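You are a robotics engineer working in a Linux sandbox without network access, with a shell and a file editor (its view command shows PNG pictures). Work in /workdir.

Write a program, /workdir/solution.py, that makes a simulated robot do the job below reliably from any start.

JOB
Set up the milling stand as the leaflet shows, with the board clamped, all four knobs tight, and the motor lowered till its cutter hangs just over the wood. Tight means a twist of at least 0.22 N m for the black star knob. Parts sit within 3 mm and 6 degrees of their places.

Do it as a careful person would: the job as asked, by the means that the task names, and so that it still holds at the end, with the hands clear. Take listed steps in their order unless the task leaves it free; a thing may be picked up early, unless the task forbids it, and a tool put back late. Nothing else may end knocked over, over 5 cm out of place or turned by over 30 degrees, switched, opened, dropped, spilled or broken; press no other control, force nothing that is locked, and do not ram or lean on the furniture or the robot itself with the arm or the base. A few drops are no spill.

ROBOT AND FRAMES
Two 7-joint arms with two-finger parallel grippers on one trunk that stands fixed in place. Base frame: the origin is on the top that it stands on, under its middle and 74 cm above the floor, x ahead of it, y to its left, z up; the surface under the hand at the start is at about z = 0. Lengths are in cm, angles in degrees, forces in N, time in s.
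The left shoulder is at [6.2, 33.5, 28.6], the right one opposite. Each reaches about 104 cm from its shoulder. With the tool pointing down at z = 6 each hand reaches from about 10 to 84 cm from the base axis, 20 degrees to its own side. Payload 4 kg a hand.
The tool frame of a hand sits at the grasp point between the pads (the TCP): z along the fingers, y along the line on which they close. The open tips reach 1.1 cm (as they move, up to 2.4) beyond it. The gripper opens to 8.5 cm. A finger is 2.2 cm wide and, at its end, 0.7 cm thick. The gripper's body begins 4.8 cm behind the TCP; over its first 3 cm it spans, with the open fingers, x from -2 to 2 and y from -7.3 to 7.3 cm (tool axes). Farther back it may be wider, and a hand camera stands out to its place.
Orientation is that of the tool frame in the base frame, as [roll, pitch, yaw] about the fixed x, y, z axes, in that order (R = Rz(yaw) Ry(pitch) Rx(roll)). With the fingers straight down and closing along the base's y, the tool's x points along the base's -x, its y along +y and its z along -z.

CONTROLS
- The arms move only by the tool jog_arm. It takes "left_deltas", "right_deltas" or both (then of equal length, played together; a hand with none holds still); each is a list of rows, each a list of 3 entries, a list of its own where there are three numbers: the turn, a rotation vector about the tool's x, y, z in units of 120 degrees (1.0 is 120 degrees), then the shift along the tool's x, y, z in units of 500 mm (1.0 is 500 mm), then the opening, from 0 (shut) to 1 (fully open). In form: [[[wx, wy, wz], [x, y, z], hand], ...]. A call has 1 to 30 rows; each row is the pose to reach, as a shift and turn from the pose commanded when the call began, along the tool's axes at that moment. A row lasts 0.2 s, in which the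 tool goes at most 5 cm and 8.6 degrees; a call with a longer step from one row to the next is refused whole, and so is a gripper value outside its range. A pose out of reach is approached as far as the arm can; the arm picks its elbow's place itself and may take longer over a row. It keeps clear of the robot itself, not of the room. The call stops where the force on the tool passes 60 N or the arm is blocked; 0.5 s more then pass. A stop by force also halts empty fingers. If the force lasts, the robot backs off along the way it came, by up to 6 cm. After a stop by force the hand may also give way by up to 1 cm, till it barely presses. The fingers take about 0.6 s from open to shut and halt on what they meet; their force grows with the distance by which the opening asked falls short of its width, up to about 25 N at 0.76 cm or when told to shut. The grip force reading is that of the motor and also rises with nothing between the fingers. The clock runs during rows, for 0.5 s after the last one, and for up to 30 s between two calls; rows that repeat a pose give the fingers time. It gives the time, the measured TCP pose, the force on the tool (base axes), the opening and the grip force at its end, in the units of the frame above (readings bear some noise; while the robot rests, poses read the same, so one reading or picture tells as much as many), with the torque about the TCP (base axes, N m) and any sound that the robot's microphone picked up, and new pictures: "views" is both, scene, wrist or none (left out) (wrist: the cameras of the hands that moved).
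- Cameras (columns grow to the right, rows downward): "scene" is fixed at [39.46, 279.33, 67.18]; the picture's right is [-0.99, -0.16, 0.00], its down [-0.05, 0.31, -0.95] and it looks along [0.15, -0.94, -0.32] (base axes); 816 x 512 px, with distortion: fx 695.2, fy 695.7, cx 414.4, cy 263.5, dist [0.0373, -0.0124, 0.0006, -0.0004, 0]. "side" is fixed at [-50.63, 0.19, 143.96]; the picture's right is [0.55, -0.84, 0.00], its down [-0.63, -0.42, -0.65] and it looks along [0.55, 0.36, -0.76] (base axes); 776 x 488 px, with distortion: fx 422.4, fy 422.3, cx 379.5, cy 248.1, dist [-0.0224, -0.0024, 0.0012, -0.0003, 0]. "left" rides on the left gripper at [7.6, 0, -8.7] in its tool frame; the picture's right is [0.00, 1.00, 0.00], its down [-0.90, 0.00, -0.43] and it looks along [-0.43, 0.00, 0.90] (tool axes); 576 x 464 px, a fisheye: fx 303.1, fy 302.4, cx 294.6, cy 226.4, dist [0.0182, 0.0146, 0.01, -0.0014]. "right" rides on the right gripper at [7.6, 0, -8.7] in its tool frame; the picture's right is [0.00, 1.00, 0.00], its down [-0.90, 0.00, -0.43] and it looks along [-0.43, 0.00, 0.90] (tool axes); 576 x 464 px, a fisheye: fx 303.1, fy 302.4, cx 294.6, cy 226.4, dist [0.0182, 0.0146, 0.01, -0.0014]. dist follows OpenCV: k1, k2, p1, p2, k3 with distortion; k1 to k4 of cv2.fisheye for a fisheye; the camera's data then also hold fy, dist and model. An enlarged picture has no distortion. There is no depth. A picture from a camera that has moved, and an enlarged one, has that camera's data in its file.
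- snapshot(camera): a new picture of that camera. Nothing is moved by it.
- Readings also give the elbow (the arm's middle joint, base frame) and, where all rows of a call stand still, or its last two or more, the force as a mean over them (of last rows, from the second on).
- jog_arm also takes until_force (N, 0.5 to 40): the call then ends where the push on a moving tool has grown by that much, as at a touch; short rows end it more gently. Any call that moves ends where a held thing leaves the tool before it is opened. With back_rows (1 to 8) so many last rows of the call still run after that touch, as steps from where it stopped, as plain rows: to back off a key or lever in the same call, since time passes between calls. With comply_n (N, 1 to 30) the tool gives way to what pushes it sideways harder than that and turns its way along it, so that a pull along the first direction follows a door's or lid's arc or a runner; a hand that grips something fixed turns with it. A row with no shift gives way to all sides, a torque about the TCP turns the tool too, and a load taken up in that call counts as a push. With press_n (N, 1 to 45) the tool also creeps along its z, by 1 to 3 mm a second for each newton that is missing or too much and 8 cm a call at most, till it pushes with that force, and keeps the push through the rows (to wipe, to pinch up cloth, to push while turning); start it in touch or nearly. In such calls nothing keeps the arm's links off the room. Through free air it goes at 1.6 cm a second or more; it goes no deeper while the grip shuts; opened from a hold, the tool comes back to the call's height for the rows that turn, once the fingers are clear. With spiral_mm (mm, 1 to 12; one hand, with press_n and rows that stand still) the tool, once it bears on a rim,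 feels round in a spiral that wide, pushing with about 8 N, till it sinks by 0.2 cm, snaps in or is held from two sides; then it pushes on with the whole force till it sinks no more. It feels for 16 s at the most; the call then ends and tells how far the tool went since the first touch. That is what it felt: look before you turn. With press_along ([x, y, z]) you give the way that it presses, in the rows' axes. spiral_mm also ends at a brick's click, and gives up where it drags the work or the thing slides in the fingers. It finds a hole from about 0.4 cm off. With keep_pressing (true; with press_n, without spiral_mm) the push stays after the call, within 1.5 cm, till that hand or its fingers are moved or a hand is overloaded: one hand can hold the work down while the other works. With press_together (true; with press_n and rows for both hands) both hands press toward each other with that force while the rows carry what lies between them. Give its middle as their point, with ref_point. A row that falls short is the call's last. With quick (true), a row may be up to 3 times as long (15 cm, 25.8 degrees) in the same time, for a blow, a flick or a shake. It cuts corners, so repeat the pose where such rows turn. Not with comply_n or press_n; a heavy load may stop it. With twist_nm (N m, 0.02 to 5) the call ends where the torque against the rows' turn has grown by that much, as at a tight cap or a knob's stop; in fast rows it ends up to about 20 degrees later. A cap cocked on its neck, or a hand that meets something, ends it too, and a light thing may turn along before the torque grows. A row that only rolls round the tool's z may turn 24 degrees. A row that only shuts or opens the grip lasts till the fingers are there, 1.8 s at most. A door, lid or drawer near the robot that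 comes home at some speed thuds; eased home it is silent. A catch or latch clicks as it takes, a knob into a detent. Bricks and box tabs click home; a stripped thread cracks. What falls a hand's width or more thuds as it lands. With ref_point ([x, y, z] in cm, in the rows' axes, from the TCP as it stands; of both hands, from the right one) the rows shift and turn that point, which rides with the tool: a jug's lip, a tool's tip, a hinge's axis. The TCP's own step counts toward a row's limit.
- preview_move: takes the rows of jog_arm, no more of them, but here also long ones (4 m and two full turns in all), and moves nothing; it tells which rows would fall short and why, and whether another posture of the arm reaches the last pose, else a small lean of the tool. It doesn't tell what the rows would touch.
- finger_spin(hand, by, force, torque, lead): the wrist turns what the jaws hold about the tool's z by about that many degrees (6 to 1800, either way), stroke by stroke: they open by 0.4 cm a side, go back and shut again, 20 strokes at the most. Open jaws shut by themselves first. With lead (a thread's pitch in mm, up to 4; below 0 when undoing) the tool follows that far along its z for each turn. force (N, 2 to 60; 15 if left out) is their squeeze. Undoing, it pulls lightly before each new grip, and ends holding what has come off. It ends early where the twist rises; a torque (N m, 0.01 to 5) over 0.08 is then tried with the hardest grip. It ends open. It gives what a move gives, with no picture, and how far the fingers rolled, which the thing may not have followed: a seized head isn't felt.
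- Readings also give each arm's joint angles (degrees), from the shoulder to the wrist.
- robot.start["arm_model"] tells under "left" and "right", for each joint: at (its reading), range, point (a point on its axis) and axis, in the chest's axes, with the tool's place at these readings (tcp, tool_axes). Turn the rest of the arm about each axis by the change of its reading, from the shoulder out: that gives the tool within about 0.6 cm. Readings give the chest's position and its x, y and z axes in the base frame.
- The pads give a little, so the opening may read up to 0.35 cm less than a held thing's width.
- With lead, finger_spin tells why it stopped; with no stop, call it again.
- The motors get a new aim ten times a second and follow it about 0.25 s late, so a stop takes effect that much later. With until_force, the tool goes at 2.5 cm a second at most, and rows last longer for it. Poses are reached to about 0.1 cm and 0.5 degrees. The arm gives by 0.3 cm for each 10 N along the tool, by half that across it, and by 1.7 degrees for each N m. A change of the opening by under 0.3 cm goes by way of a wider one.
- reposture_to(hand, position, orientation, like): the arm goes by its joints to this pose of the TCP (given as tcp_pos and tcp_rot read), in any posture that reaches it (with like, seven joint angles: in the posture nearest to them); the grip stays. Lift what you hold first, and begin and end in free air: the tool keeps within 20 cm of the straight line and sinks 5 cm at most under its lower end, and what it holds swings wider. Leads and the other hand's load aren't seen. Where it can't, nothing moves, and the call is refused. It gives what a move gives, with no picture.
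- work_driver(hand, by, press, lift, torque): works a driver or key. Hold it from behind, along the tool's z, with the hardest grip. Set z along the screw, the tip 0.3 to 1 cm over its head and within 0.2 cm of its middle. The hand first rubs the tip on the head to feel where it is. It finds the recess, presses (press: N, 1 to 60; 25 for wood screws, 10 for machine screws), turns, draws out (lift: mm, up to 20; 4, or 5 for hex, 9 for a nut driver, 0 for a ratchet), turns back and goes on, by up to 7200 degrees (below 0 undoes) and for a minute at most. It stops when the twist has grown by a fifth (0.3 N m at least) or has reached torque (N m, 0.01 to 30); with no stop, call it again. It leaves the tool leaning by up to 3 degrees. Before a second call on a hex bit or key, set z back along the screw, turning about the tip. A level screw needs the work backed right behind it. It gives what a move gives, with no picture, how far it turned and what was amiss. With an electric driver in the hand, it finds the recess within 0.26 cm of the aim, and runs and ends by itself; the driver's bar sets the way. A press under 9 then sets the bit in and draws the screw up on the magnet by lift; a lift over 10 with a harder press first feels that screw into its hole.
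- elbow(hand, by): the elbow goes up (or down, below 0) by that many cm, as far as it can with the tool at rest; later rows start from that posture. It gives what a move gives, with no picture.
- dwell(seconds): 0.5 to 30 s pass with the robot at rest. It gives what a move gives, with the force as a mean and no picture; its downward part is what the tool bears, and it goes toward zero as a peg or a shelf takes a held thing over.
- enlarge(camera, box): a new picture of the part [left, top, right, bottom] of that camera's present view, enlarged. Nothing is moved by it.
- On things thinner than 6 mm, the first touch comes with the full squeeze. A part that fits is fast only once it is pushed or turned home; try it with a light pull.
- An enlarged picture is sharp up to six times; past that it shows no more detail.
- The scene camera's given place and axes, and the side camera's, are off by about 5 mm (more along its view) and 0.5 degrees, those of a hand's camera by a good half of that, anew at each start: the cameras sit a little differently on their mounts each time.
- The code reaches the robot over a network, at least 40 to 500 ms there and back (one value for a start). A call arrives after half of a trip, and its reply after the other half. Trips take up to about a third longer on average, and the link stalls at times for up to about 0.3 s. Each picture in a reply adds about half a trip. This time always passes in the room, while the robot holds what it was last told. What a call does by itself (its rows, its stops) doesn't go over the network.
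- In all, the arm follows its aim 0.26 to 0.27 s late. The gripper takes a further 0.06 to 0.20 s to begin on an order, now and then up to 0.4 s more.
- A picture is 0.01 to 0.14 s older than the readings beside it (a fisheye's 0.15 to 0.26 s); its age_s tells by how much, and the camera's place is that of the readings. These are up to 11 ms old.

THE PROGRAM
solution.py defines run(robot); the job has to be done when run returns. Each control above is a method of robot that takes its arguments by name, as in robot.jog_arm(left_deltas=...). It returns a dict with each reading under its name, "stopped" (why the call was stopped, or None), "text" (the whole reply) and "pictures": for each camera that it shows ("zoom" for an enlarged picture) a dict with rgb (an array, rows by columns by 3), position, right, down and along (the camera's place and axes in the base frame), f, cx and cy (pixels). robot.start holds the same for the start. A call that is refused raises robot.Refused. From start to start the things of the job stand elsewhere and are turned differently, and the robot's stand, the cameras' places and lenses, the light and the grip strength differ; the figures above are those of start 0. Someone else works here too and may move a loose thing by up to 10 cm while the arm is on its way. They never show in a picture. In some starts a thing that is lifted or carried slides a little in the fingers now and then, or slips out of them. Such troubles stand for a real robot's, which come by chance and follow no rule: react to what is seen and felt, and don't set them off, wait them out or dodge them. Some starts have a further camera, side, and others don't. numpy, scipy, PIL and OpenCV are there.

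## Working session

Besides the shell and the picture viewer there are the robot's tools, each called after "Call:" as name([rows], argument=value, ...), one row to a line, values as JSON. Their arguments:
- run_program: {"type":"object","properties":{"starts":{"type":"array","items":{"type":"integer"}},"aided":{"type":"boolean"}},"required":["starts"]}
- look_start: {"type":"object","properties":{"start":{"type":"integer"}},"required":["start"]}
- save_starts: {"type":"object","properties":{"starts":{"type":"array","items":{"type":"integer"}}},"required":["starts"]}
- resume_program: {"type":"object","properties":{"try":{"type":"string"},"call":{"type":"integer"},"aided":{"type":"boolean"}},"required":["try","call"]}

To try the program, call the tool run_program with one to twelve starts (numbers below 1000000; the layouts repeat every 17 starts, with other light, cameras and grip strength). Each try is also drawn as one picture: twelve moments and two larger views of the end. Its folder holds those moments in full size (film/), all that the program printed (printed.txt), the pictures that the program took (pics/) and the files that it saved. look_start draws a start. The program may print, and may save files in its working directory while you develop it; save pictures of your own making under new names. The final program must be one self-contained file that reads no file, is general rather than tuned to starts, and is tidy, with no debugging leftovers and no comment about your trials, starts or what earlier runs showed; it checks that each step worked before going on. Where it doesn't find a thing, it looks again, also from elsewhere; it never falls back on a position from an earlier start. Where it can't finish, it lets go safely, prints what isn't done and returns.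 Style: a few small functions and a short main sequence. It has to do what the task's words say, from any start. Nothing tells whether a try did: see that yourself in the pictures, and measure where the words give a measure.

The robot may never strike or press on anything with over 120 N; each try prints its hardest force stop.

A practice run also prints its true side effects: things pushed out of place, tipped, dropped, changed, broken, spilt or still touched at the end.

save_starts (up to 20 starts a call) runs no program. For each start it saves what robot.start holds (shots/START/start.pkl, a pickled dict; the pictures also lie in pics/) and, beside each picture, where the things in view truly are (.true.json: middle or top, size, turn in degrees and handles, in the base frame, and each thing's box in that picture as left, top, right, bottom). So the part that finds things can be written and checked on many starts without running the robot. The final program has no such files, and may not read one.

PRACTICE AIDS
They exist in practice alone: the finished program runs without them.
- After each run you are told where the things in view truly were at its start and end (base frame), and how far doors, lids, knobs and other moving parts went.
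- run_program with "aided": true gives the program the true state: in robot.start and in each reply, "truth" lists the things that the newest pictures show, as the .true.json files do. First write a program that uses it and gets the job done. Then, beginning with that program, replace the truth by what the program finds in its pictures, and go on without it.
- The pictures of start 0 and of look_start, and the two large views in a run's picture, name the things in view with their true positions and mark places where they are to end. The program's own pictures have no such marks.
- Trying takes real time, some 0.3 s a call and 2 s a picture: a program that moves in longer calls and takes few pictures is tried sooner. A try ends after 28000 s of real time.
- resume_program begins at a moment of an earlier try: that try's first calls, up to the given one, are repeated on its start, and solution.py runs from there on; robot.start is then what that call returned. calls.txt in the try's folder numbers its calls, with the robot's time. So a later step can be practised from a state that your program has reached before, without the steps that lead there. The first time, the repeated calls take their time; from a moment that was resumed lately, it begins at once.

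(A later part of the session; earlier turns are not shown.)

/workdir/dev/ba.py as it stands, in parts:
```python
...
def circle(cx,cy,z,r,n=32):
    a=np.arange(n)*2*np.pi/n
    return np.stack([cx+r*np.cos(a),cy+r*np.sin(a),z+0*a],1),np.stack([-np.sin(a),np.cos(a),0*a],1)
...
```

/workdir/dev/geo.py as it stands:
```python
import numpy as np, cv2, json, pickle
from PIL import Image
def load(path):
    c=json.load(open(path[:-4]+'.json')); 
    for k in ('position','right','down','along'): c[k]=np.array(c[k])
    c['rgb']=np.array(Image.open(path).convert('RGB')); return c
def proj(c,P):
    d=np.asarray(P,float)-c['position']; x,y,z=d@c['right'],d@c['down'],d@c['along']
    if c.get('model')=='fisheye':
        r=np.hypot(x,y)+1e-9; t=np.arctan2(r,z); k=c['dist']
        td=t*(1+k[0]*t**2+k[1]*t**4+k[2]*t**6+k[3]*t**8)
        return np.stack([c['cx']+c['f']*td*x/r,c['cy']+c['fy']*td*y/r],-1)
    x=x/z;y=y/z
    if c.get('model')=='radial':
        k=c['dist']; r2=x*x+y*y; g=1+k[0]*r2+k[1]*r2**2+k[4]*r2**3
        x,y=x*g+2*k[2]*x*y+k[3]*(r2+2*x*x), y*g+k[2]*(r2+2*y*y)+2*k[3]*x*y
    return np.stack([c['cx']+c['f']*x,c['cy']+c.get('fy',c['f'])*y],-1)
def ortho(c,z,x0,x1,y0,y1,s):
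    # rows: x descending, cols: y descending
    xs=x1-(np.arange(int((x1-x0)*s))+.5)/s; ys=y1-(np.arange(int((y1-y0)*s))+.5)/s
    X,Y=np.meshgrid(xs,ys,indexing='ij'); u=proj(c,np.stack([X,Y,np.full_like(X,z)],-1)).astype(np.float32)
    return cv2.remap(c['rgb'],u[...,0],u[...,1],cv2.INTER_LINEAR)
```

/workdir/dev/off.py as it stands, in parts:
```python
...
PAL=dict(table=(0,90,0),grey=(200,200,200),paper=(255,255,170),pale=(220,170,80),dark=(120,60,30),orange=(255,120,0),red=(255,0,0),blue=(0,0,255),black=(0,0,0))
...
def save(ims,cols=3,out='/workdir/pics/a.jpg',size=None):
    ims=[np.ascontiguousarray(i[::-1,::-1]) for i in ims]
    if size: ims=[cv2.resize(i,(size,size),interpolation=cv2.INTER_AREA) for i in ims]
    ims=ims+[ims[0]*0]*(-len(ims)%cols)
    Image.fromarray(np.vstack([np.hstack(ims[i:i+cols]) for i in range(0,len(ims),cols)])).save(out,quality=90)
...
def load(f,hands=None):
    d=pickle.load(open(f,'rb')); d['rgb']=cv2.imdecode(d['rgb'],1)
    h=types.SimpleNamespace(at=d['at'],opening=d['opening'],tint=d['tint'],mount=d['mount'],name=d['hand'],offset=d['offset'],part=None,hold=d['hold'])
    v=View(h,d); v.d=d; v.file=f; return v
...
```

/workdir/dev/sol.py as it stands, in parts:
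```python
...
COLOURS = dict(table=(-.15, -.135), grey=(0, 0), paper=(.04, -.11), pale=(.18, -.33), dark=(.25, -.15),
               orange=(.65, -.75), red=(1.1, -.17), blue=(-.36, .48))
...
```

```bash
cd /workdir/dev; cat src/7_task.py src/9_main.py; cat build.sh hook.py
```

```text
# ---------------------------------------------------------------- the steps

def in_hand(bench, hand):
    """Where the camera sees the held part, in the tool frame."""
    view, kind, known = hand.look(), hand.part.kind, bench.visible()
    images = {view: view.evidence(kind, known)}
    match = align(kind, hand.at @ hand.hold, images, Relief(known), (.1, .1, 1, 3, 3, 5), (1, .7, .5, .3, .2), hand.at)
    return inv(hand.at) @ match.pose


def pick(bench, move):
    """Looks at a thing from close by, grips it and draws it up."""
    thing, hand, grip = move.thing, move.hand, move.grip
    planned, bench.last_spot = thing.pose, thing.middle()
    bench.tried.append((hand, planned @ move.like @ grip.tool))
    bench.bring(hand, raised(planned @ move.like @ grip.tool, HOVER))
    review(bench, [other for other in bench.loose() if norm(other.middle() - bench.last_spot) < 12], [hand.look()], thing)
    if bench.missing() or norm((thing.pose - planned)[:3, 3]) > .6:
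        raise Mishap('something is not where it was')
    tool = thing.pose @ move.like @ grip.tool
    hand.move(raised(tool, HOVER), grip.width + SLACK, rest=1)
    if hand.move(raised(tool, 4), until_force=8) or hand.move(tool, until_force=6):
        raise Mishap('the fingers met something')
    error = (inv(hand.at) @ tool)[:3, 3]
    if norm(error) > .4:
        raise Mishap('the hand fell short')
    hand.move(opening=0, rest=3)
    if abs(hand.opening - grip.width + .15) > .6:
        raise Mishap(f'the fingers missed the {thing.kind.name}')
    hand.part, hand.width, hand.hold = thing, hand.opening, pose(error * (1, 0, 1)) @ inv(grip.tool)
    hand.origin, thing.pose = thing.pose @ move.like, None
    hand.seen = in_hand(bench, hand)
    hand.move(raised(tool, min(thing.kind.lead, 2.5)), until_force=25)


def carry(bench, hand, target, height):
    """Brings the held part over a place, and allows for any way that it has slid. Returns the tool's pose there."""
    kind = hand.part.kind
    bench.tried.append((hand, target @ inv(hand.hold)))
    bench.bring(hand, raised(target @ inv(hand.hold), height))
    seen, corners = in_hand(bench, hand), np.vstack(kind.solids)
    if kind is not KNOB and norm(apply(seen, corners) - apply(hand.seen, corners), axis=1).max() > .4:
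        hand.hold, hand.seen = seen @ inv(hand.seen) @ hand.hold, seen
        hand.move(raised(target @ inv(hand.hold), height), until_force=10)
    return target @ inv(hand.hold)


def set_down(bench, hand, target):
    """Lowers the held part until it bears, and lets go."""
    hand.move(raised(carry(bench, hand, target, min(hand.part.kind.lead, 6) + 1.5), -.5), until_force=5)
    hand.part.pose = target
    hand.let_go()


def insert(bench, hand, seat):
    """Brings the held part over its seat and pushes it home, feeling for the way in."""
    kind = hand.part.kind
    tool = carry(bench, hand, seat, kind.lead + 2)
    hand.move(raised(tool, -.5), until_force=5 if kind is KNOB else 8)
    for radius in (4, 7):
        if hand.at[2, 3] - tool[2, 3] > radius / 16:
            feel = dict(comply_n=3) if kind in (PALE, DARK) else dict(spiral_mm=radius)
            hand.move(rest=5, press_n=15, press_along=(-hand.at[2, :3]).tolist(), **feel)
    if hand.at[2, 3] - tool[2, 3] > (1 if kind is KNOB else .55):
        raise Mishap(f'the {kind.name} does not go in')
    hand.part.pose, hand.part, bench.last_spot = seat, None, seat[:3, 3]


def tighten(hand):
    """Spins the knob between the fingers down its thread. Returns how far it sank if it came tight there, else 0."""
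    top = hand.at[2, 3]
    for _ in range(6):
        reply = hand.robot.finger_spin(hand=hand.name, by=1800, lead=1.25, torque=.35, force=20)
        hand.read(reply)
        hand.aim, hand.asked, sunk = hand.at, hand.opening, top - hand.at[2, 3]
        if sunk > 1.4:
            break
        if sunk > .4 and 'rose to the torque' in reply['text']:
            return sunk
    return 0


def seat_part(bench, move):
    """Puts the held part in, and makes sure that it sits there."""
    thing, hand, kind = move.thing, move.hand, move.thing.kind
    seat = hand.offset @ move.target
    insert(bench, hand, seat)
    sunk = tighten(hand) if kind is KNOB else 0
    hand.let_go()
    if sunk:
        thing.pose, thing.fixed = raised(seat, -sunk), True
        return
    review(bench, [thing], [hand.look()], thing)
    if kind is KNOB or thing.pose is None or norm((thing.pose - seat)[:2, 3]) > (.22 if kind in (PALE, DARK) else .4):
        raise Mishap(f'the {kind.name} does not sit right')
    thing.fixed = True


def free_hands(bench):
    """Puts back what is held, and opens the fingers."""
    for hand in bench.hands:
        if hand.part:
            set_down(bench, hand, hand.origin)
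        elif hand.asked < OPEN:
            bench.last_spot = hand.at[:3, 3]
            hand.let_go()


def install(bench, kind, seat):
    """Does one step of the leaflet, and goes on from whatever happens on the way."""
    things, bench.tried = [thing for thing in bench.things if thing.kind is kind and not thing.fixed], []
    for _ in range(14):
        try:
            free_hands(bench)
            if bench.missing():
                find_again(bench)
            move = plan(bench, things, seat)
            things = [move.thing] if move.thing.kind is kind else things
            pick(bench, move)
            if move.to_seat:
                return seat_part(bench, move)
            set_down(bench, move.hand, move.target)
        except bench.troubles as trouble:
            print(f'{kind.name}: {trouble}')
    raise Mishap(f'the {kind.name} cannot be put in')


def withdraw(bench):
    """Leaves both hands empty and clear of the stand."""
    for _ in range(3):
        try:
            free_hands(bench)
            for hand in bench.hands:
                hand.park(Relief(bench.known()))
            return
        except bench.troubles as trouble:
            print(f'Withdrawing: {trouble}')


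def run(robot):
    bench, steps = Bench(robot), list(STEPS)
    try:
        survey(bench)
        while steps:
            kind, seat = steps[0]
            install(bench, kind, bench.plate.pose @ seat)
            steps.pop(0)
    except bench.troubles as trouble:
        print(f'Stopped: {trouble}. Not done:', ', '.join(kind.name for kind, _ in steps))
    withdraw(bench)
#!/bin/bash
cd /workdir/dev; cat src/*.py > sol.py
if [ "$1" = clean ]; then cp sol.py ../solution.py; else cat sol.py hook.py $1 > ../solution.py; fi
python3 -m pyflakes sol.py 2>/dev/null; python3 -c "import ast;ast.parse(open('/workdir/solution.py').read())"; wc -l sol.py


# ================= development hook
import pickle, time, traceback
LOG = open('log.txt', 'w')
def log(*a): print(*a, file=LOG, flush=True)
STATE = dict(bench=None, n=0, truth=None, time=0)
def hd(T): return round(float(np.degrees(np.arctan2(T[1, 0], T[0, 0]))), 1)
def show(T): return 'None' if T is None else f'{T[:3, 3].round(2).tolist()} hd {hd(T)} lean {lean(T):.1f}'
class Spy:
    def __init__(s, r): s.r, s.start, s.Refused = r, r.start, r.Refused
    def __getattr__(s, name):
        def call(**kw):
            STATE['n'] += 1
            try: o = getattr(s.r, name)(**kw)
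            except s.r.Refused as e:
                log(STATE['n'], name, 'REFUSED', e, {k: np.round(v, 1).tolist() for k, v in kw.items() if k in ('position', 'like', 'orientation')}); raise
            if 'truth' in o: STATE['truth'] = o['truth']
            n = kw.get('hand') or ('left' if 'left_deltas' in kw else 'right')
            if 'time' in o and name != 'enlarge':
                STATE['time'] = o['time']
                extra = [l for l in o['text'].split('\n') if not l.startswith(('left', 'right', 'chest', 'time'))]
                opts = {k: v for k, v in kw.items() if k not in ('hand', 'views', 'position', 'orientation', 'like', 'left_deltas', 'right_deltas')}
                log(STATE['n'], f"{o['time']:.0f}s", n[0], name[:3], opts or '', o[n + '_tcp_pos'], o[n + '_tcp_rot'], 'F', o[n + '_force'], 'M', o[n + '_moment'], 'w', o[n + '_opening'], [int(a) for a in o[n + '_joint angles']], *[e[:230] for e in extra])
            return o
        return call
_view = View.__init__
def _init(self, hand, picture):
    _view(self, hand, picture)
    b = STATE['bench']; self.number = STATE['n']
    d = dict(picture, rgb=cv2.imencode('.png', picture['rgb'])[1], at=hand.at, opening=hand.opening, tint=hand.tint, mount=hand.mount, offset=hand.offset, hand=hand.name, truth=STATE['truth'],
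             hold=hand.hold if hand.part else None, held=hand.part.kind.name if hand.part else None, things=[(t.kind.name, t.pose, t.fixed) for t in b.things])
    pickle.dump(d, open(f'v{self.number:03d}.pkl', 'wb')); log(self.number, 'view', hand.name, 'f', picture['f'])
View.__init__ = _init
_bench = Bench.__init__
def _binit(self, robot): STATE['bench'] = self; _bench(self, robot)
Bench.__init__ = _binit
_mis = Mishap.__init__
Mishap.__init__ = lambda self, *a: (log('!! MISHAP', *a), _mis(self, *a))[1]
def _wrap(name, fmt):
    if name not in globals(): return
    f = globals()[name]
    def g(*a, **k):
        t = time.time(); r = f(*a, **k); log('#', name, fmt(r, *a), f'({time.time() - t:.1f}s)'); return r
    globals()[name] = g
def near_truth(kind, T):
    if T is None or not STATE['truth']: return ''
    m = apply(T, kind.middle[None])[0]
    c = [t for t in STATE['truth'] if t['name'].endswith(kind.name)]
    if not c: return ''
    t = min(c, key=lambda t: norm(t['centre'] - m))
    return f"err {(m - t['centre']).round(2).tolist()} true yaw {t['yaw']} tilt {t['tilt']}" if norm(t['centre'] - m) < 3 else ''
_wrap('search', lambda r, kind, *a: f'{kind.name} {r.score:.2f} {show(r.pose)} {near_truth(kind, r.pose)}')
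_wrap('check', lambda r, b, t, *a: f'{t.kind.name} {r.score:.2f} {r.shown} {show(r.pose)} moved {(r.pose - t.pose)[:2, 3].round(2)} {near_truth(t.kind, r.pose)}')
_wrap('calibrate', lambda r, b, h: f'{h.name} {show(h.offset @ b.plate.pose)} mount {h.mount[:3, 3].round(2)} {Rotation.from_matrix(h.mount[:3, :3]).as_rotvec(degrees=True).round(2)}')
def plan_txt(m):
    tool = m.thing.pose @ m.like @ m.grip.tool
    return f"{m.thing.kind.name} {m.hand.name} cost {m.cost:.1f} tilt {180 - lean(tool):.0f} at {tool[:3, 3].round(1)} grip {m.grip.tool[:3, 3].round(1)} w {m.grip.width} to {'seat' if m.to_seat else show(m.target)}"
_wrap('plan', lambda r, *a: plan_txt(r))
def hand_txt(r, b, h):
    k = h.part.kind; d = r @ inv(h.hold); m = apply(h.hold, k.middle[None])
    return f"{k.name} seen-hold {(h.at[:3, :3] @ (apply(d, m) - m)[0]).round(2)} rot(tool) {Rotation.from_matrix(d[:3, :3]).as_rotvec(degrees=True).round(1)} | hold {near_truth(k, h.at @ h.hold)} hd {hd(h.at @ h.hold)}"
_wrap('in_hand', hand_txt)
_install = install
def install(b, kind, seat):
    log(f"==== {kind.name} -> {show(seat)}"); _install(b, kind, seat)
_run = run
def run(robot):
    t = time.time()
    try: _run(Spy(robot))
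    except Exception: log(traceback.format_exc()); print(traceback.format_exc()[-400:])
    print('wall', round(time.time() - t), 'cpu', round(time.process_time()))
```

```bash
cd /workdir/dev; cat off.py; cat t16.py; cat steps.py; cat lg.sh dbg.py crop.py; ls; ls ../runs | tail -30; df -h /workdir | tail -1
```

```text
import sys,glob,types,time,pickle,json
sys.path.insert(0,'/workdir/dev')
import geo
from PIL import Image
src=''.join(open(f).read() for f in sorted(glob.glob('/workdir/dev/src/*.py')))
open('/workdir/dev/sol.py','w').write(src)
from sol import *
import sol
def tcp(o,n): return pose(o[n+'_tcp_pos'],Rotation.from_euler('xyz',o[n+'_tcp_rot'],degrees=True).as_rotvec(degrees=True))
def undist(c,f=300):
    v,u=np.mgrid[:576,:576]; P=c['position']+((u-288)/f)[...,None]*c['right']+((v-288)/f)[...,None]*c['down']+c['along']
    m=(geo.proj(c,P)-.5).astype(np.float32); d=dict(c,f=f,cx=288.5,cy=288.5); d['rgb']=cv2.remap(c['rgb'],m,None,cv2.INTER_CUBIC); return d
def tint(rgb):
    c=chroma(cv2.GaussianBlur(rgb,(0,0),2)); return np.median(c[(c.sum(-1)<-.17)&(c[...,0]<-.04)],0)-COLOURS['table']
def fake(pic,at,opening,t=None,mount=np.eye(4)):
    h=types.SimpleNamespace(at=at,opening=opening,tint=tint(pic['rgb']) if t is None else t,mount=mount); return View(h,pic)
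PAL=dict(table=(0,90,0),grey=(200,200,200),paper=(255,255,170),pale=(220,170,80),dark=(120,60,30),orange=(255,120,0),red=(255,0,0),blue=(0,0,255),black=(0,0,0))
def classes(v):
    im=np.zeros(v.rgb.shape,np.uint8)
    for k,m in v.colours.items(): im[m]=PAL[k]
    return im
def overlay(v,things,im=None,jaw=True):
    im=v.rgb.astype(np.uint8) if im is None else im
    if jaw:
        c,_=cv2.findContours(v.cover(v.jaws,.12).astype(np.uint8),cv2.RETR_LIST,cv2.CHAIN_APPROX_NONE); cv2.drawContours(im,c,-1,(0,255,255),1)
    for t in things:
        if t.pose is None: continue
        T=inv(v.camera())@t.pose
        if apply(T,np.vstack(t.kind.solids))[:,2].min()<1: continue
        for u in v.project(apply(T,outline(v,t.kind,T)[0])): cv2.circle(im,tuple(int(a*16) for a in u),10,(255,0,255),-1,cv2.LINE_AA,4)
    return im
def save(ims,cols=3,out='/workdir/pics/a.jpg',size=None):
    ims=[np.ascontiguousarray(i[::-1,::-1]) for i in ims]
    if size: ims=[cv2.resize(i,(size,size),interpolation=cv2.INTER_AREA) for i in ims]
    ims=ims+[ims[0]*0]*(-len(ims)%cols)
    Image.fromarray(np.vstack([np.hstack(ims[i:i+cols]) for i in range(0,len(ims),cols)])).save(out,quality=90)
def start_view(s,n):
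    st=pickle.load(open(f'/workdir/shots/{s}/start.pkl','rb'))
    return fake(undist(geo.load(f'/workdir/shots/{s}/pics/000_{n}.png')),tcp(st,n),8.5)
def head(T): return np.degrees(np.arctan2(T[1,0],T[0,0]))
def load(f,hands=None):
    d=pickle.load(open(f,'rb')); d['rgb']=cv2.imdecode(d['rgb'],1)
    h=types.SimpleNamespace(at=d['at'],opening=d['opening'],tint=d['tint'],mount=d['mount'],name=d['hand'],offset=d['offset'],part=None,hold=d['hold'])
    v=View(h,d); v.d=d; v.file=f; return v
def load_run(dirn):
    vs=[load(f) for f in sorted(glob.glob(dirn+'/v*.pkl'))]
    last={v.hand.name:v for v in vs}
    for v in vs: v.hand.mount=last[v.hand.name].d['mount']
    return vs
def truths(vs):
    out=[]
    for v in vs:
        for t in v.d['truth'] or []:
            if not any(o['name']==t['name'] and norm(np.subtract(o['centre'],t['centre']))<1 for o in out): out.append(t)
    return out
def terr(thing,tr):
    c=[t for t in tr if t['name'].endswith(thing.kind.name)]
    if not c or thing.pose is None: return None
    m=thing.middle(); t=min(c,key=lambda t:norm(t['centre']-m))
    if norm(t['centre']-m)>3: return None
    e=thing.kind.every if thing.kind.every>15 else 1e-9
    return (m-t['centre']).round(2), round((head(thing.pose)-t['yaw']+e/2)%e-e/2,1)
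def bench_of(s,vs):
    import t2
    b=Bench(t2.Mock(s%17)); b.plate.pose=[p for n,p,f in vs[-1].d['things'] if n=='base plate'][0]
    b.table.pose=b.plate.pose; b.things.append(Thing(FITTINGS,b.plate.pose,True))
    if b.unseen in b.things: b.things.remove(b.unseen)
    return b
KINDS={k.name:k for k in vars(sol).values() if isinstance(k,Kind)}
def debug_panels(kind,T,views,known,size=240,n=3):
    th=Thing(kind,T); ims=best_views({v:v.evidence(kind,known) for v in views},th.middle(),n); rel=Relief(known); out=[]
    for v,im in ims.items():
        u=v.pixels(th.middle()[None])[0]; r=max(kind.size*.8*v.focal/norm(v.camera()[:3,3]-th.middle()),25); k=size/2/r
        M=np.array([[k,0,size/2-k*u[0]],[0,k,size/2-k*u[1]]])
        a=cv2.warpAffine(v.rgb,M,(size,size)).clip(0,255).astype(np.uint8); e=cv2.warpAffine(np.nan_to_num(im[...,3],nan=-2),M,(size,size),flags=0,borderValue=-2)
        e=np.array([(0,0,90),(0,0,0),(110,110,110),(255,255,255)],np.uint8)[(e+2).astype(int)]
        f,votes=edges(v,im,kind,T,.5,rel); Tc=inv(v.camera())@T
        for p in v.project(apply(Tc,outline(v,kind,Tc)[0])):
            for q in(a,e): cv2.circle(q,tuple((M@np.r_[p,1]).round().astype(int).tolist()),1,(255,0,255),-1)
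        for p in f[:,5:7]: cv2.circle(a,tuple((M@np.r_[p,1]).round().astype(int).tolist()),1,(0,255,0),-1)
        cv2.putText(a,f'{votes[:,0].sum():.0f}/{votes[:,1].sum():.0f}',(3,15),0,.5,(255,255,0)); out+=[a,e]
    return np.hstack(out+[out[0]*0]*(2*n-len(out)))
def things_of(rows): return [Thing(KINDS[n],p,f) for n,p,f in rows if p is not None and n in KINDS]
def tpose(kind,t): return pose(t['centre'],t['yaw']*Z)@pose(-kind.middle)
from off import *
import t2
def bench_at(f,extra=()):
    d=pickle.load(open(f,'rb')); b=Bench(t2.Mock(0)); b.things=things_of(d['things'])+list(extra); b.table,b.plate=b.things[:2]; return b
def why(b,thing,T):
    kind, relief = thing.kind, Relief(b.known(thing) + [Thing(thing.kind, T)])
    grips, widths, grip_costs = map(np.array, zip(*kind.grips()))
    tools = product(T, kind.likes, grips); W=np.resize(widths,len(tools)); tilt=180-lean(tools)
    live=(tilt<66)&(tools[:,2,3]>1); print('tilt ok',live.sum())
    ok=np.array([np.isfinite(h.strain(tools)+h.strain(raised(tools,HOVER))) for h in b.hands])&live; print('reach',ok.sum(1))
    for width in set(widths):
        tips = (fingertip(width) - fingertip(width + SLACK)) * Z; o=ok&(W==width)
        for nm,points,margin,height in (('fing',dots(jaws(width+SLACK)[:2], .7) + tips,.2,.15),('grip',gripper(width + SLACK) + tips,.2,.15),('hover',gripper(OPEN), .8, 1 - HOVER)):
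            idx=np.flatnonzero(o.any(0)); o[:,idx]&=relief.clearance(apply(tools[idx],points),margin)>=height; print(nm,o.sum(1),[sorted(set(tilt[r].round().tolist())) for r in o])
if __name__=='__main__':
    b=bench_at(sorted(glob.glob('../runs/014_start16/v*.pkl'))[-1]); k=[t for t in b.loose() if t.kind is KNOB]; print([t.pose[:3,3].round(1) for t in k]); why(b,k[0],k[0].pose)
    print([(t.kind.name,t.pose[:2,3].round(1).tolist()) for t in b.known() if norm(t.pose[:2,3]-k[0].pose[:2,3])<20])
    p=Thing(PEG,pose((29.59,-13.82,0),139*Z)@pose(2*Z)@PEG.rests[1]); b=bench_at(sorted(glob.glob('../runs/014_start21/v*.pkl'))[-1],[p]); why(b,p,p.pose)
    why(b,p,b.plate.pose@STEPS[1][1])
    for g in PEG.grips():print(round(180-lean(g.tool)),g.tool[:3,3].round(1),end=';') if g.tool[1,1]>0 else 0
import sys,re
for f in sys.argv[1:]:
    print('#####',f); out=''; t0=0; t=0
    for l in open(f+'/log.txt'):
        l=l.rstrip()
        m=re.match(r'\d+ (\d+)s',l)
        if m: t=int(m[1])
        if l.startswith('===='):
            print(out,f'[{t-t0}s]'); t0=t; out=l.split('->')[0][5:].split()[-2][:4]+' '+l.split('->')[0][5:].split()[-1][:4]+':'
        elif l.startswith('# plan'):
            m=re.search(r'(left|right) cost (\S+) tilt (\S+).* to (\S+)',l); out+=f" {m[1][0].upper()}{m[3]}{'' if m[4]=='seat' else '>stage'}"
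        elif l.startswith('# in_hand'):
            m=re.search(r'seen-hold \[(.*?)\] rot\(tool\) \[(.*?)\].*?(?:err \[(.*?)\].*tilt (\d+))?( hd|$)',l)
            g=lambda s,k:' '.join(str(round(float(a)*k)) for a in s.replace(',',' ').split()) if s else ''
            out+=f" <{g(m[1],10)}/{g(m[2],1)} e {g(m[3],10)} t{m[4]}>"
        elif 'first touch' in l:
            m=re.search(r'first touch: \[(.*?)\]',l); out+=' SP['+' '.join(str(round(float(a)*10)) for a in m[1].split(','))+']'
        elif 'press_n' in l: out+=' PRESS'
        elif ' fin ' in l: out+=' spin'
        elif 'MISHAP' in l: out+=' !!'+l[13:]
        elif 'REFUSED' in l: out+=' REFUSED'
    print(out,f'[{t-t0}s]')
#!/bin/bash
# lg.sh run pattern before after : excerpt around the first match
f=../runs/$1/log.txt; n=$(grep -n -m${5:-1} "$2" $f | tail -1 | cut -d: -f1)
sed -n "$((n-$3)),$((n+$4))p" $f | grep -v "^# check.*moved \[0. 0.\]" | sed -e "s/ M \[[^]]*\]//" -e 's/the force on the tool changed.*/force/' -e 's/ ([0-9.]*s)$//' -e "s/{'until_force': \([0-9]*\)}/uf\1/" -e "s/'press_along': \[[^]]*\]//" | uniq | cut -c1-${W:-200}
from off import *
# dbg.py run/view kind x y [...]: panels of the nearest believed thing (or truth), after check
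rows=[]
for a in sys.argv[1:]:
    f,kn,x,y=a.split(','); kind=[k for n,k in KINDS.items() if kn in n][0]
    v=load(f'/workdir/runs/{f}.pkl'); th=things_of(v.d['things']); at=(float(x),float(y))
    c=[t for t in th if t.kind is kind and norm(t.middle()[:2]-at)<3]
    if c: p=c[0]
    else: p=Thing(kind,tpose(kind,min([t for t in v.d['truth'] if t['name'].endswith(kind.name)],key=lambda t:norm(np.array(t['centre'][:2])-at))))
    known=[t for t in th if t is not p and t.kind.colours]
    m=align(kind,p.pose,{v:v.evidence(kind,known)},Relief(known),(1,1,0,0,0,8),(1.2,.8,.5,.3,.2),proof=.5); print(a,round(m.score,2),m.shown,m.pose[:3,3].round(2),p.pose[:3,3].round(2))
    rows.append(debug_panels(kind,m.pose,[v],known,size=300,n=1))
rows+=[rows[0]*0]*(len(rows)%2)
Image.fromarray(np.vstack([np.hstack(rows[i:i+2]) for i in range(0,len(rows),2)])).save('/workdir/pics/a.jpg',quality=90)
from off import *
# crop.py run/view,x,y,z,r ... : rgb + classes round a point
ims=[];cl=[]
for a in sys.argv[1:]:
    f,*p=a.split(','); x,y,z,r=map(float,p); v=load(f'/workdir/runs/{f}.pkl'); P=np.array([x,y,z])
    u=v.pixels(P[None])[0]; size=260; k=size/2/(r*v.focal/norm(v.camera()[:3,3]-P)); M=np.array([[k,0,size/2-k*u[0]],[0,k,size/2-k*u[1]]])
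    ims.append(cv2.warpAffine(v.rgb,M,(size,size),flags=cv2.INTER_CUBIC).clip(0,255).astype(np.uint8)); cl.append(cv2.warpAffine(classes(v),M,(size,size),flags=0))
save(ims+cl,len(ims))
ba.py
brief.py
build.sh
col.py
crop.py
dbg.py
eR0.npy
geo.py
hook.py
lg.sh
lib0.py
lib1.py
m1.py
m2.py
meas.py
off.py
pix.pkl
plate0.pkl
sheet.py
sol.py
src
steps.py
stock1.pkl
stock10.pkl
stock11.pkl
stock12.pkl
stock2.pkl
stock3.pkl
stock4.pkl
stock5.pkl
stock6.pkl
stock7.pkl
stock8.pkl
stock9.pkl
t1.py
t10.py
t11.py
t12.py
t13.py
t14.py
t15.py
t16.py
t17.py
t18.py
t19.py
t2.py
t3.py
t4.py
t5.py
t6.py
t7.py
t8.py
t9.py
011_start102
011_start51
011_start68
012_start1
012_start10
012_start11
012_start12
012_start2
012_start3
012_start4
012_start5
012_start6
012_start7
012_start8
012_start9
013_start12
013_start17
013_start7
014_start13
014_start14
014_start15
014_start16
014_start18
014_start20
014_start21
014_start23
014_start25
014_start26
014_start27
014_start28
/dev/vda        252G  3.0G   79G   4% /
```

View /workdir/start0/pics/000_scene.png

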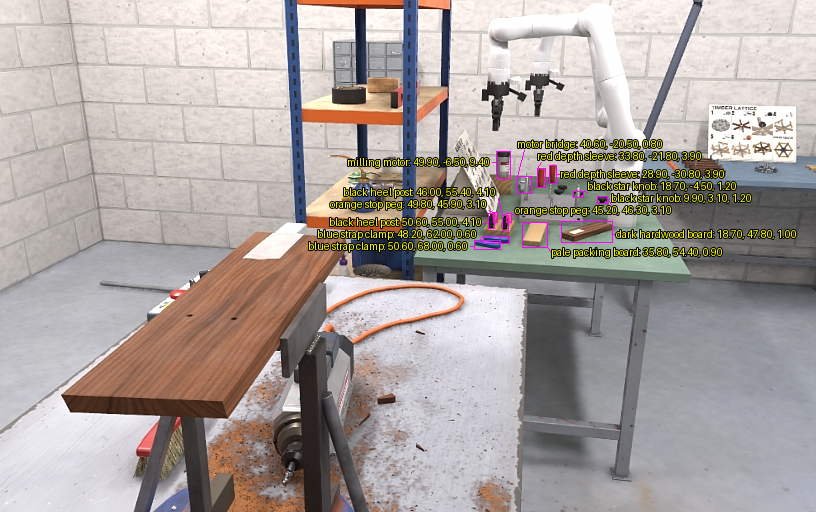

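```bash
cd /workdir/dev; for s in 13 14 15 16 18 21 23 25 28; do python3 steps.py ../runs/014_start$s | sed -E 's/<[^>]*>//g' | grep -E '#####|!!|REFUSED|PRESS|SP' | cut -c1-420; done
```

```text
##### ../runs/014_start13
stra clam: L0 !! fingers missed the strap clamp L0 !!ething is not where it was !!hand can take the strap clamp !!hand can take the strap clamp !!hand can take the strap clamp !!hand can take the strap clamp !!hand can take the strap clamp !!hand can take the strap clamp !!hand can take the strap clamp !!hand can take the strap clamp !!hand can take the strap clamp !!hand can take the strap clamp !!hand can take the 
##### ../runs/014_start14
hard boar: L0 !! fingers met something R0 !!ething is not where it was L15   !! hardwood board does not sit right L0   [119s]
heel post: R0   SP[0 1 -14] [47s]
stra clam: R0   SP[0 3 -23] [50s]
star knob: R0   SP[0 1 0] spin spin spin [232s]
##### ../runs/014_start15
heel post: L0   SP[0 0 -12] [38s]
heel post: L0   SP[0 0 -12] [32s]
stra clam: L0   SP[-1 1 0] [39s]
star knob: L0  !! star knob slipped out of the fingers L6>stage   L0 !!ething is not where it was L5   spin spin spin spin spin spin !! star knob does not sit right !!hand can take the star knob !!hand can take the star knob !!hand can take the star knob !!hand can take the star knob !!hand can take the star knob !!hand can take the star knob !!hand can take the star knob !!hand can take the star knob !!hand can take
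##### ../runs/014_start16
stop peg: L0 !!ething is not where it was L0   [32s]
pack boar: L15 !! fingers met something L15   [48s]
stra clam: L0   SP[0 -1 -23] [38s]
star knob: L0 !! fingers missed the star knob L0 !!ething is not where it was L0>stage   L0   spin spin spin [285s]
star knob: !!hand can take the star knob !!hand can take the star knob !!hand can take the star knob !!hand can take the star knob !!hand can take the star knob !!hand can take the star knob !!hand can take the star knob !!hand can take the star knob !!hand can take the star knob !!hand can take the star knob !!hand can take the star knob !!hand can take the star knob !!hand can take the star knob !!hand can take the
##### ../runs/014_start18
hard boar: L15 !! fingers met something L0 !!ething is not where it was L15   [63s]
heel post: L15   SP[-1 1 -12] [35s]
stra clam: L0 !!ething is not where it was !!hand can take the strap clamp !!hand can take the strap clamp !!hand can take the strap clamp !!hand can take the strap clamp !!hand can take the strap clamp !!hand can take the strap clamp !!hand can take the strap clamp !!hand can take the strap clamp !!hand can take the strap clamp !!hand can take the strap clamp !!hand can take the strap clamp !!hand can take the strap
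##### ../runs/014_start21
stop peg: L0   SP[0 0 -12] [55s]
stop peg: L0  !! stop peg slipped out of the fingers !!hand can take the stop peg !!hand can take the stop peg !!hand can take the stop peg !!hand can take the stop peg !!hand can take the stop peg !!hand can take the stop peg !!hand can take the stop peg !!hand can take the stop peg !!hand can take the stop peg !!hand can take the stop peg !!hand can take the stop peg !!hand can take the stop peg !!hand can take the
##### ../runs/014_start23
 !! motor block is not to be seen [350s]
##### ../runs/014_start25
hard boar: L15   !! hardwood board does not sit right R0   [62s]
heel post: L0   SP[0 3 -14] [35s]
stra clam: L0   SP[0 3 -24] [37s]
##### ../runs/014_start28
heel post: L0   SP[-1 -1 0] [36s]
stra clam: L0   SP[-1 2 -23] [31s]
stra clam: L0  !! strap clamp slipped out of the fingers !!hand can take the strap clamp !!hand can take the strap clamp !!hand can take the strap clamp !!hand can take the strap clamp !!hand can take the strap clamp !!hand can take the strap clamp !!hand can take the strap clamp !!hand can take the strap clamp !!hand can take the strap clamp !!hand can take the strap clamp !!hand can take the strap clamp !!hand can 
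```

```bash
cd /workdir/dev; cat t2.py | head -60; cat t6.py; cat t11.py; ls ../runs/014_start13 | grep -v '^v' ; ls ../pics | head -50
```

```text
from off import *
class Mock:
    class Refused(Exception): pass
    def __init__(s,n):
        s.start=pickle.load(open(f'/workdir/shots/{n}/start.pkl','rb')); s.o=dict(s.start,stopped=None); s.n=0
    def put(s,h,T):
        s.o[h+'_tcp_pos']=list(T[:3,3]); s.o[h+'_tcp_rot']=list(Rotation.from_matrix(T[:3,:3]).as_euler('xyz',degrees=True)); return dict(s.o)
    def reposture_to(s,hand,position,orientation,like):
        print('  rep',hand,np.round(position,1),np.round(like)); return s.put(hand,pose(position,Rotation.from_euler('xyz',orientation,degrees=True).as_rotvec(degrees=True)))
    def jog_arm(s,views,**kw):
        h='left' if 'left_deltas' in kw else 'right'; r=kw[h+'_deltas'][-1]; T=tcp(s.o,h)@pose(np.array(r[1])*50,np.array(r[0])*120); print('  jog',h,T[:3,3].round(1)); return s.put(h,T)
if __name__=='__main__':
    Hand.look=lambda *a:None
    for n,y in((0,20),(3,-20)):
        b=Bench(Mock(n)); h=b.hands[0]
        for h in b.hands: print((h.tool_at(np.array(b.robot.start[h.name+'_joint angles'])*h.signs)-h.at)[:3].round(2).ravel())
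        b.view_of((30,5),30,0,b.hands[:1]); b.plate.pose=pose((30.5,y,0))
        for h in b.hands:
            for height, heading in ((29, -85), (21, 0), (25, 85)): b.view_of(b.plate.middle(), height, heading, [h], 50)
            for x in (42,22): b.view_of((x,y+36*h.side),27,0,[h])
from off import *
from multiprocessing import Pool
def one(s):
    vs=load_run(f'/workdir/runs/012_start{s}'); b=bench_of(s,vs); tr=truths(vs); out=[]
    for n in ('left','right'):
        v=start_view(s%17,n); v.hand.mount=[w for w in vs if getattr(w.hand,'name','')==n][0].hand.mount; vs.append(v)
    t0=time.process_time()
    os=sol.search
    def srch(kind,*a):
        r=os(kind,*a); e=terr(Thing(kind,r.pose),tr)
        out.append(f"{kind.name.split()[-1][:4]} {r.score:.2f}"+('' if r.pose is None else f" {norm(e[0][:2])*10:.0f}mm" + (f"/{e[1]:.0f}d" if abs(e[1])>2 else '') if e else f" @{r.pose[0,3]:.1f},{r.pose[1,3]-b.plate.pose[1,3]:.1f}")); return r
    sol.search=srch
    try: take_stock(b,vs,[],False)
    except Mishap: pass
    sol.search=os
    pickle.dump([(t.kind.name,t.pose,t.fixed) for t in b.things],open(f'/workdir/dev/stock{s}.pkl','wb'))
    return f'{s} ({time.process_time()-t0:.0f}s): '+'; '.join(out)
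if __name__=='__main__':
    for r in Pool(2).imap(one,[int(a) for a in sys.argv[1:]] or range(1,13)): print(r)
from off import *
import t2
from multiprocessing import Pool
def mkbench(s):
    b=Bench(t2.Mock(s)); rows=pickle.load(open(f'stock{s}.pkl','rb')); b.things=things_of(rows)
    b.plate=[t for t in b.things if t.kind is PLATE][0]; b.table=[t for t in b.things if t.kind is TABLE][0]; return b
def one(s):
    b=mkbench(s); out=[]; t0=time.process_time()
    for kind,seat in STEPS:
        seat=b.plate.pose@seat; things=[t for t in b.loose() if t.kind is kind]; txt=''
        if not things: out.append(kind.name+' MISSING'); continue
        for _ in range(4):
            try: m=plan(b,things,seat); d=m.to_seat
            except Mishap: txt+=' INF'; m=types.SimpleNamespace(thing=things[0]); m.thing.pose=seat; break
            tool=m.thing.pose@m.like@m.grip.tool
            txt+=f" {m.hand.name[0]}{m.cost:.0f}"+(f"/t{180-lean(tool):.0f}" if lean(tool)<178 else '')+('' if d else f' via {m.target[:2,3].round()}')
            m.thing.pose=m.target; things=[m.thing] if m.thing.kind is kind else things
            if d: break
        m.thing.fixed=True; out.append(kind.name.split()[-1][:4]+txt)
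    return f'{s} y{b.plate.pose[1,3]:.0f} ({time.process_time()-t0:.0f}s): '+'; '.join(out)
if __name__=='__main__':
    for r in Pool(2).imap(one,[int(a) for a in sys.argv[1:]] or range(1,13)): print(r,flush=True)
calls.txt
film
film.png
log.txt
pics
printed.txt
solution.py
a.jpg
b.jpg
c.jpg
leaf.png
starts0.jpg
starts1.jpg
starts2.jpg
```

```bash
cd /workdir/dev; for r in 014_start15 014_start21 014_start28 013_start7; do echo == $r; W=170 ./lg.sh $r "slipped out" 5 0; grep -m3 -A400 "slipped out" ../runs/$r/log.txt | grep -m2 "^# search"; done; export OMP_NUM_THREADS=1; python3 t16.py
```

```text
== 014_start15
242 683s l jog  [29.14, -25.94, 3.55] [-180.0, 0.0, -59.0] F [-0.6, 0.9, 0.0] w 3.48 [67, 59, -1, 60, 1, 60, -10]
243 view left f 237.7
# in_hand star knob seen-hold [ 0.05  0.01 -0.14] rot(tool) [ 0.6 -1.   0.5] | hold  hd -59.0
244 684s l jog uf25 [29.07, -26.04, 3.96] [-180.0, 0.0, -59.0] F [0.9, 0.7, -1.3] w 3.48 [68, 58, -1, 60, 1, 60, -10]
245 686s l jog  [29.06, -26.04, 13.87] [179.8, 0.2, -59.0] F [0.1, 0.0, 0.1] w 0.03 [67, 52, -1, 54, 1, 72, -10] stopped in row 4 (left hand): the held thing left the too
!! MISHAP the star knob slipped out of the fingers
# search star knob 0.81 [23.24, -25.72, -0.6] hd 21.0 lean 20.5  (0.4s)
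# search star knob 0.83 [55.82, 42.35, -0.97] hd -2.5 lean 4.9  (0.5s)
== 014_start21
62 view left f 237.7
# in_hand stop peg seen-hold [-0.02  0.05 -0.01] rot(tool) [-1.  -0.3  0.2] | hold err [0.01, -0.03, -0.03] true yaw -94.0 tilt 1 hd 8.1
63 172s l jog uf25 [50.37, 15.23, 6.83] [-180.0, 0.0, 8.1] F [0.4, -0.1, -0.5] w 1.76 [21, 39, 0, 98, 0, 42, -29]
64 174s l jog  [50.36, 15.17, 19.86] [-180.0, 0.0, 8.1] F [-0.5, 0.4, -0.6] w 1.76 [22, 28, 0, 89, 0, 62, -29]
65 176s l rep  [26.92, -15.07, 19.68] [-179.8, 0.0, -59.8] F [-1.3, -0.6, -0.8] w 0.0 [65, 34, -1, 79, 0, 66, -7] heard: thud
!! MISHAP the stop peg slipped out of the fingers
# search stop peg 0.93 [29.59, -13.82, 2.9] hd 139.0 lean 90.0 err [0.11, 0.07, -0.0] true yaw 137.0 tilt 90 (2.0s)
== 014_start28
200 view left f 237.7
# in_hand strap clamp seen-hold [ 0.07  0.05 -0.05] rot(tool) [ 0.1 -0.3 -0.3] | hold err [-0.21, -0.06, -0.02] true yaw 32.0 tilt 0 hd 32.0
201 416s l jog uf25 [33.84, 51.45, 4.91] [-179.9, 0.0, 32.1] F [-0.2, 0.1, -1.8] w 2.59 [-32, 30, 1, 127, -1, 22, 3]
202 417s l jog  [33.9, 51.46, 8.0] [-179.9, 0.0, 32.0] F [-0.6, -0.2, -0.2] w 2.59 [-32, 25, 2, 125, -1, 28, 3]
203 418s l rep  [34.0, 51.32, 7.91] [-179.9, 0.1, 32.5] F [0.2, -0.1, 0.7] w 0.01 [-31, 25, 2, 125, -1, 28, 2] stopped (left hand): the held thing left the tool; the comm
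!! MISHAP the strap clamp slipped out of the fingers
# search strap clamp 0.87 [32.45, 51.56, 1.37] hd 31.5 lean 131.6 err [-0.12, 0.03, 0.53] true yaw 32.0 tilt 0 (0.7s)
== 013_start7
304 view right f 237.7
# in_hand depth sleeve seen-hold [0.01 0.   0.  ] rot(tool) [ 0.   0.5 -0. ] | hold err [-0.01, 0.05, 0.01] true yaw -79.0 tilt 0 hd -74.0
305 1118s r jog uf25 [13.38, -55.79, 9.28] [-179.8, 14.9, -73.9] F [-0.1, -0.9, -0.9] w 2.83 [-70, 24, 3, 128, -2, 42, 1]
306 1120s r jog  [13.41, -55.69, 19.31] [-179.8, 15.0, -73.9] F [0.1, -0.1, -2.1] w 2.83 [-69, 11, 4, 120, -1, 63, 0]
307 1124s r rep  [37.63, -39.18, 20.68] [179.8, 15.2, -7.4] F [-0.8, 0.8, 0.7] w 0.02 [-10, 19, 0, 104, 1, 71, 2] heard: thud stopped (right hand): the held thing left th
!! MISHAP the depth sleeve slipped out of the fingers
# search depth sleeve 0.96 [20.71, -56.34, 1.4] hd 129.0 lean 90.0 err [-0.05, 0.02, 0.0] true yaw -51.0 tilt 90 (0.9s)
[array([ 31.5, -11.3,   2.4])]
tilt ok 756
reach [552 420]
fing [40 46] [[0.0, 15.0], [0.0, 15.0]]
grip [40 46] [[0.0, 15.0], [0.0, 15.0]]
hover [40 46] [[0.0, 15.0], [0.0, 15.0]]
fing [12 10] [[0.0], [0.0]]
grip [12 10] [[0.0], [0.0]]
hover [12 10] [[0.0], [0.0]]
[('motor block', [50.7, -9.0]), ('milling motor', [50.8, -9.0]), ('strap clamp', [30.3, 7.9]), ('star knob', [30.4, 7.9]), ('star knob', [31.5, -11.3]), ('heel post', [30.4, 4.3])]
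tilt ok 2180
reach [1458 1278]
fing [36 12] [[0.0, 15.0, 30.0], [0.0, 15.0]]
grip [36 12] [[0.0, 15.0, 30.0], [0.0, 15.0]]
hover [36 12] [[0.0, 15.0, 30.0], [0.0, 15.0]]
tilt ok 2976
reach [2164 1372]
fing [988 636] [[0.0, 15.0, 30.0, 45.0, 60.0], [0.0, 15.0, 30.0, 45.0, 60.0]]
grip [850 520] [[0.0, 15.0, 30.0, 45.0, 60.0], [0.0, 15.0, 30.0, 45.0, 60.0]]
hover [832 518] [[0.0, 15.0, 30.0, 45.0, 60.0], [0.0, 15.0, 30.0, 45.0, 60.0]]
0 [0.  0.  3.3];0 [0.  0.  2.9];0 [0.  0.  2.4];0 [0.  0.  1.6];15 [0.5 0.  3.2];15 [0.4 0.  2.9];15 [0.3 0.  2.4];15 [0.1 0.  1.6];30 [1.1 0.  3. ];30 [0.9 0.  2.7];30 [0.6 0.  2.3];30 [0.2 0.  1.6];45 [1.5 0.  2.7];45 [1.2 0.  2.4];45 [0.9 0.  2.1];45 [0.3 0.  1.5];60 [1.8 0.  2.3];60 [1.5 0.  2.1];60 [1.1 0.  1.8];60 [0.4 0.  1.4];75 [2.  0.  1.7];75 [1.7 0.  1.6];75 [1.2 0.  1.5];75 [0.4 0.  1.3];90 [2.1 0.  1.2];90 [1.7 0.  1.2];90 [1.2 0.  1.2];90 [0.4 0.  1.2];105 [2.  0.  0.7];105 [1.7 0.  0.8];105 [1.2 0.  0.9];105 [0.4 0.  1.1];120 [1.8 0.  0.1];120 [1.5 0.  0.3];120 [1.1 0.  0.6];120 [0.4 0.  1. ];135 [ 1.5  0.  -0.3];135 [ 1.2  0.  -0. ];135 [0.9 0.  0.3];135 [0.3 0.  0.9];150 [ 1.1  0.  -0.6];150 [ 0.9  0.  -0.3];150 [0.6 0.  0.1];150 [0.2 0.  0.8];165 [ 0.5  0.  -0.8];165 [ 0.4  0.  -0.5];165 [0.3 0.  0. ];165 [0.1 0.  0.8];180 [ 0.   0.  -0.9];180 [ 0.   0.  -0.5];180 [ 0.  0. -0.];180 [0.  0.  0.8];165 [-0.5  0.  -0.8];165 [-0.4  0.  -0.5];165 [-0.3  0.   0. ];165 [-0.1  0.   0.8];150 [-1.1  0.  -0.6];150 [-0.9  0.  -0.3];150 [-0.6  0.   0.1];150 [-0.2  0.   0.8];135 [-1.5  0.  -0.3];135 [-1.2  0.  -0. ];135 [-0.9  0.   0.3];135 [-0.3  0.   0.9];120 [-1.8  0.   0.1];120 [-1.5  0.   0.3];120 [-1.1  0.   0.6];120 [-0.4  0.   1. ];105 [-2.   0.   0.7];105 [-1.7  0.   0.8];105 [-1.2  0.   0.9];105 [-0.4  0.   1.1];90 [-2.1  0.   1.2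];90 [-1.7  0.   1.2];90 [-1.2  0.   1.2];90 [-0.4  0.   1.2];75 [-2.   0.   1.7];75 [-1.7  0.   1.6];75 [-1.2  0.   1.5];75 [-0.4  0.   1.3];60 [-1.8  0.   2.3];60 [-1.5  0.   2.1];60 [-1.1  0.   1.8];60 [-0.4  0.   1.4];45 [-1.5  0.   2.7];45 [-1.2  0.   2.4];45 [-0.9  0.   2.1];45 [-0.3  0.   1.5];30 [-1.1  0.   3. ];30 [-0.9  0.   2.7];30 [-0.6  0.   2.3];30 [-0.2  0.   1.6];15 [-0.5  0.   3.2];15 [-0.4  0.   2.9];15 [-0.3  0.   2.4];15 [-0.1  0.   1.6];0 [0.  0.  3.1];0 [0.  0.  2.3];15 [0.4 0.  3.6];15 [0.3 0.  3.1];15 [0.1 0.  2.3];30 [0.9 0.  3.4];30 [0.6 0.  3. ];30 [0.2 0.  2.3];45 [1.2 0.  3.1];45 [0.9 0.  2.8];45 [0.3 0.  2.2];60 [1.5 0.  2.8];60 [1.1 0.  2.5];60 [0.4 0.  2.1];75 [2.  0.  2.4];75 [1.7 0.  2.3];75 [1.2 0.  2.2];75 [0.4 0.  2. ];90 [2.1 0.  1.9];90 [1.7 0.  1.9];90 [1.2 0.  1.9];90 [0.4 0.  1.9];105 [2.  0.  1.4];105 [1.7 0.  1.5];105 [1.2 0.  1.6];105 [0.4 0.  1.8];120 [2.1 0.  0.7];120 [1.8 0.  0.8];120 [1.5 0.  1. ];120 [1.1 0.  1.3];120 [0.4 0.  1.7];135 [1.7 0.  0.2];135 [1.5 0.  0.4];135 [1.2 0.  0.7];135 [0.9 0.  1. ];150 [ 1.4  0.  -0.5];150 [ 1.2  0.  -0.2];150 [1.1 0.  0.1];150 [0.9 0.  0.4];150 [0.6 0.  0.8];165 [ 0.7  0.  -0.7];165 [ 0.6  0.  -0.4];165 [ 0.5  0.  -0.1];165 [0.4 0.  0.2];165 [0.3 0.  0.7];180 [ 0.   0.  -0.8];180 [ 0.   0.  -0.5];180 [ 0.   0.  -0.2];180 [0.  0.  0.2];180 [0.  0.  0.7];165 [-0.7  0.  -0.7];165 [-0.6  0.  -0.4];165 [-0.5  0.  -0.1];165 [-0.4  0.   0.2];165 [-0.3  0.   0.7];150 [-1.4  0.  -0.5];150 [-1.2  0.  -0.2];150 [-1.1  0.   0.1];150 [-0.9  0.   0.4];150 [-0.6  0.   0.8];135 [-1.7  0.   0.2];135 [-1.5  0.   0.4];135 [-1.2  0.   0.7];135 [-0.9  0.   1. ];120 [-2.1  0.   0.7];120 [-1.8  0.   0.8];120 [-1.5  0.   1. ];120 [-1.1  0.   1.3];120 [-0.4  0.   1.7];105 [-2.   0.   1.4];105 [-1.7  0.   1.5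];105 [-1.2  0.   1.6];105 [-0.4  0.   1.8];90 [-2.1  0.   1.9];90 [-1.7  0.   1.9];90 [-1.2  0.   1.9];90 [-0.4  0.   1.9];75 [-2.   0.   2.4];75 [-1.7  0.   2.3];75 [-1.2  0.   2.2];75 [-0.4  0.   2. ];60 [-1.5  0.   2.8];60 [-1.1  0.   2.5];60 [-0.4  0.   2.1];45 [-1.2  0.   3.1];45 [-0.9  0.   2.8];45 [-0.3  0.   2.2];30 [-0.9  0.   3.4];30 [-0.6  0.   3. ];30 [-0.2  0.   2.3];15 [-0.4  0.   3.6];15 [-0.3  0.   3.1];15 [-0.1  0.   2.3];
```

```bash
cd /workdir/dev; cat t19.py | head -40; python3 - <<'E'
import pickle,numpy as np
R=pickle.load(open('pix.pkl','rb')); print(len(R)); print([type(x) for x in R[0]], [getattr(x,'shape',x) for x in R[0]])
E
```

```text
from off import *
import matplotlib; matplotlib.use('Agg'); import matplotlib.pyplot as plt
R=pickle.load(open('pix.pkl','rb')); names=sorted({r[0] for r in R}); fig,ax=plt.subplots(3,4,figsize=(16,10))
g=np.dstack(np.mgrid[-1:1.6:.01,-1.3:1:.01]); near=norm(g[...,None,:]-list(COLOURS.values()),axis=-1).argmin(-1)
for a,n in zip(ax.ravel(),names):
    rows=[r for r in R if r[0]==n]; c=np.vstack([r[2][~r[4]] for r in rows])
    a.pcolormesh(g[...,0],g[...,1],near,cmap='Pastel1'); a.plot(c[:,0],c[:,1],'k,',alpha=.15); m=np.array([np.median(r[2],0) for r in rows]); a.plot(*m.T,'r.',ms=2); a.set_title(f'{n} {len(rows)}')
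plt.tight_layout(); plt.savefig('/workdir/pics/a.jpg',dpi=90)
2605
[<class 'str'>, <class 'str'>, <class 'numpy.ndarray'>, <class 'numpy.ndarray'>, <class 'numpy.ndarray'>] ['packing board', '../runs/013_start12/v034.pkl', (150, 2), (150,), (150,)]
```

```bash
cd /workdir/dev; cat > t19.py <<'E'
from off import *
R=pickle.load(open('pix.pkl','rb')); names=sorted({r[0] for r in R})
S=380; x0,x1,y0,y1=-.8,1.5,-1.3,1.0
g=np.dstack(np.meshgrid(np.linspace(x0,x1,S),np.linspace(y1,y0,S))); near=norm(g[...,None,:]-list(COLOURS.values()),axis=-1).argmin(-1)
bg=np.array([PAL[k] for k in COLOURS])[near]*.3+150; ims=[]
for n in names:
    rows=[r for r in R if r[0]==n]; c=np.vstack([r[2][~r[4]] for r in rows])
    H=np.histogram2d(c[:,1],c[:,0],S,[(y0,y1),(x0,x1)])[0][::-1]; im=bg*np.exp(-H/4)[...,None]; im=im.astype(np.uint8)
    for r in rows:
        m=np.median(r[2],0); cv2.circle(im,(int((m[0]-x0)/(x1-x0)*S),int((y1-m[1])/(y1-y0)*S)),1,(255,0,0),-1)
    cv2.putText(im,f'{n} {len(rows)}',(3,15),0,.5,(0,0,0)); ims.append(im[::-1,::-1])
save(ims,4)
E
python3 t19.py
```

```text
(no output)
```

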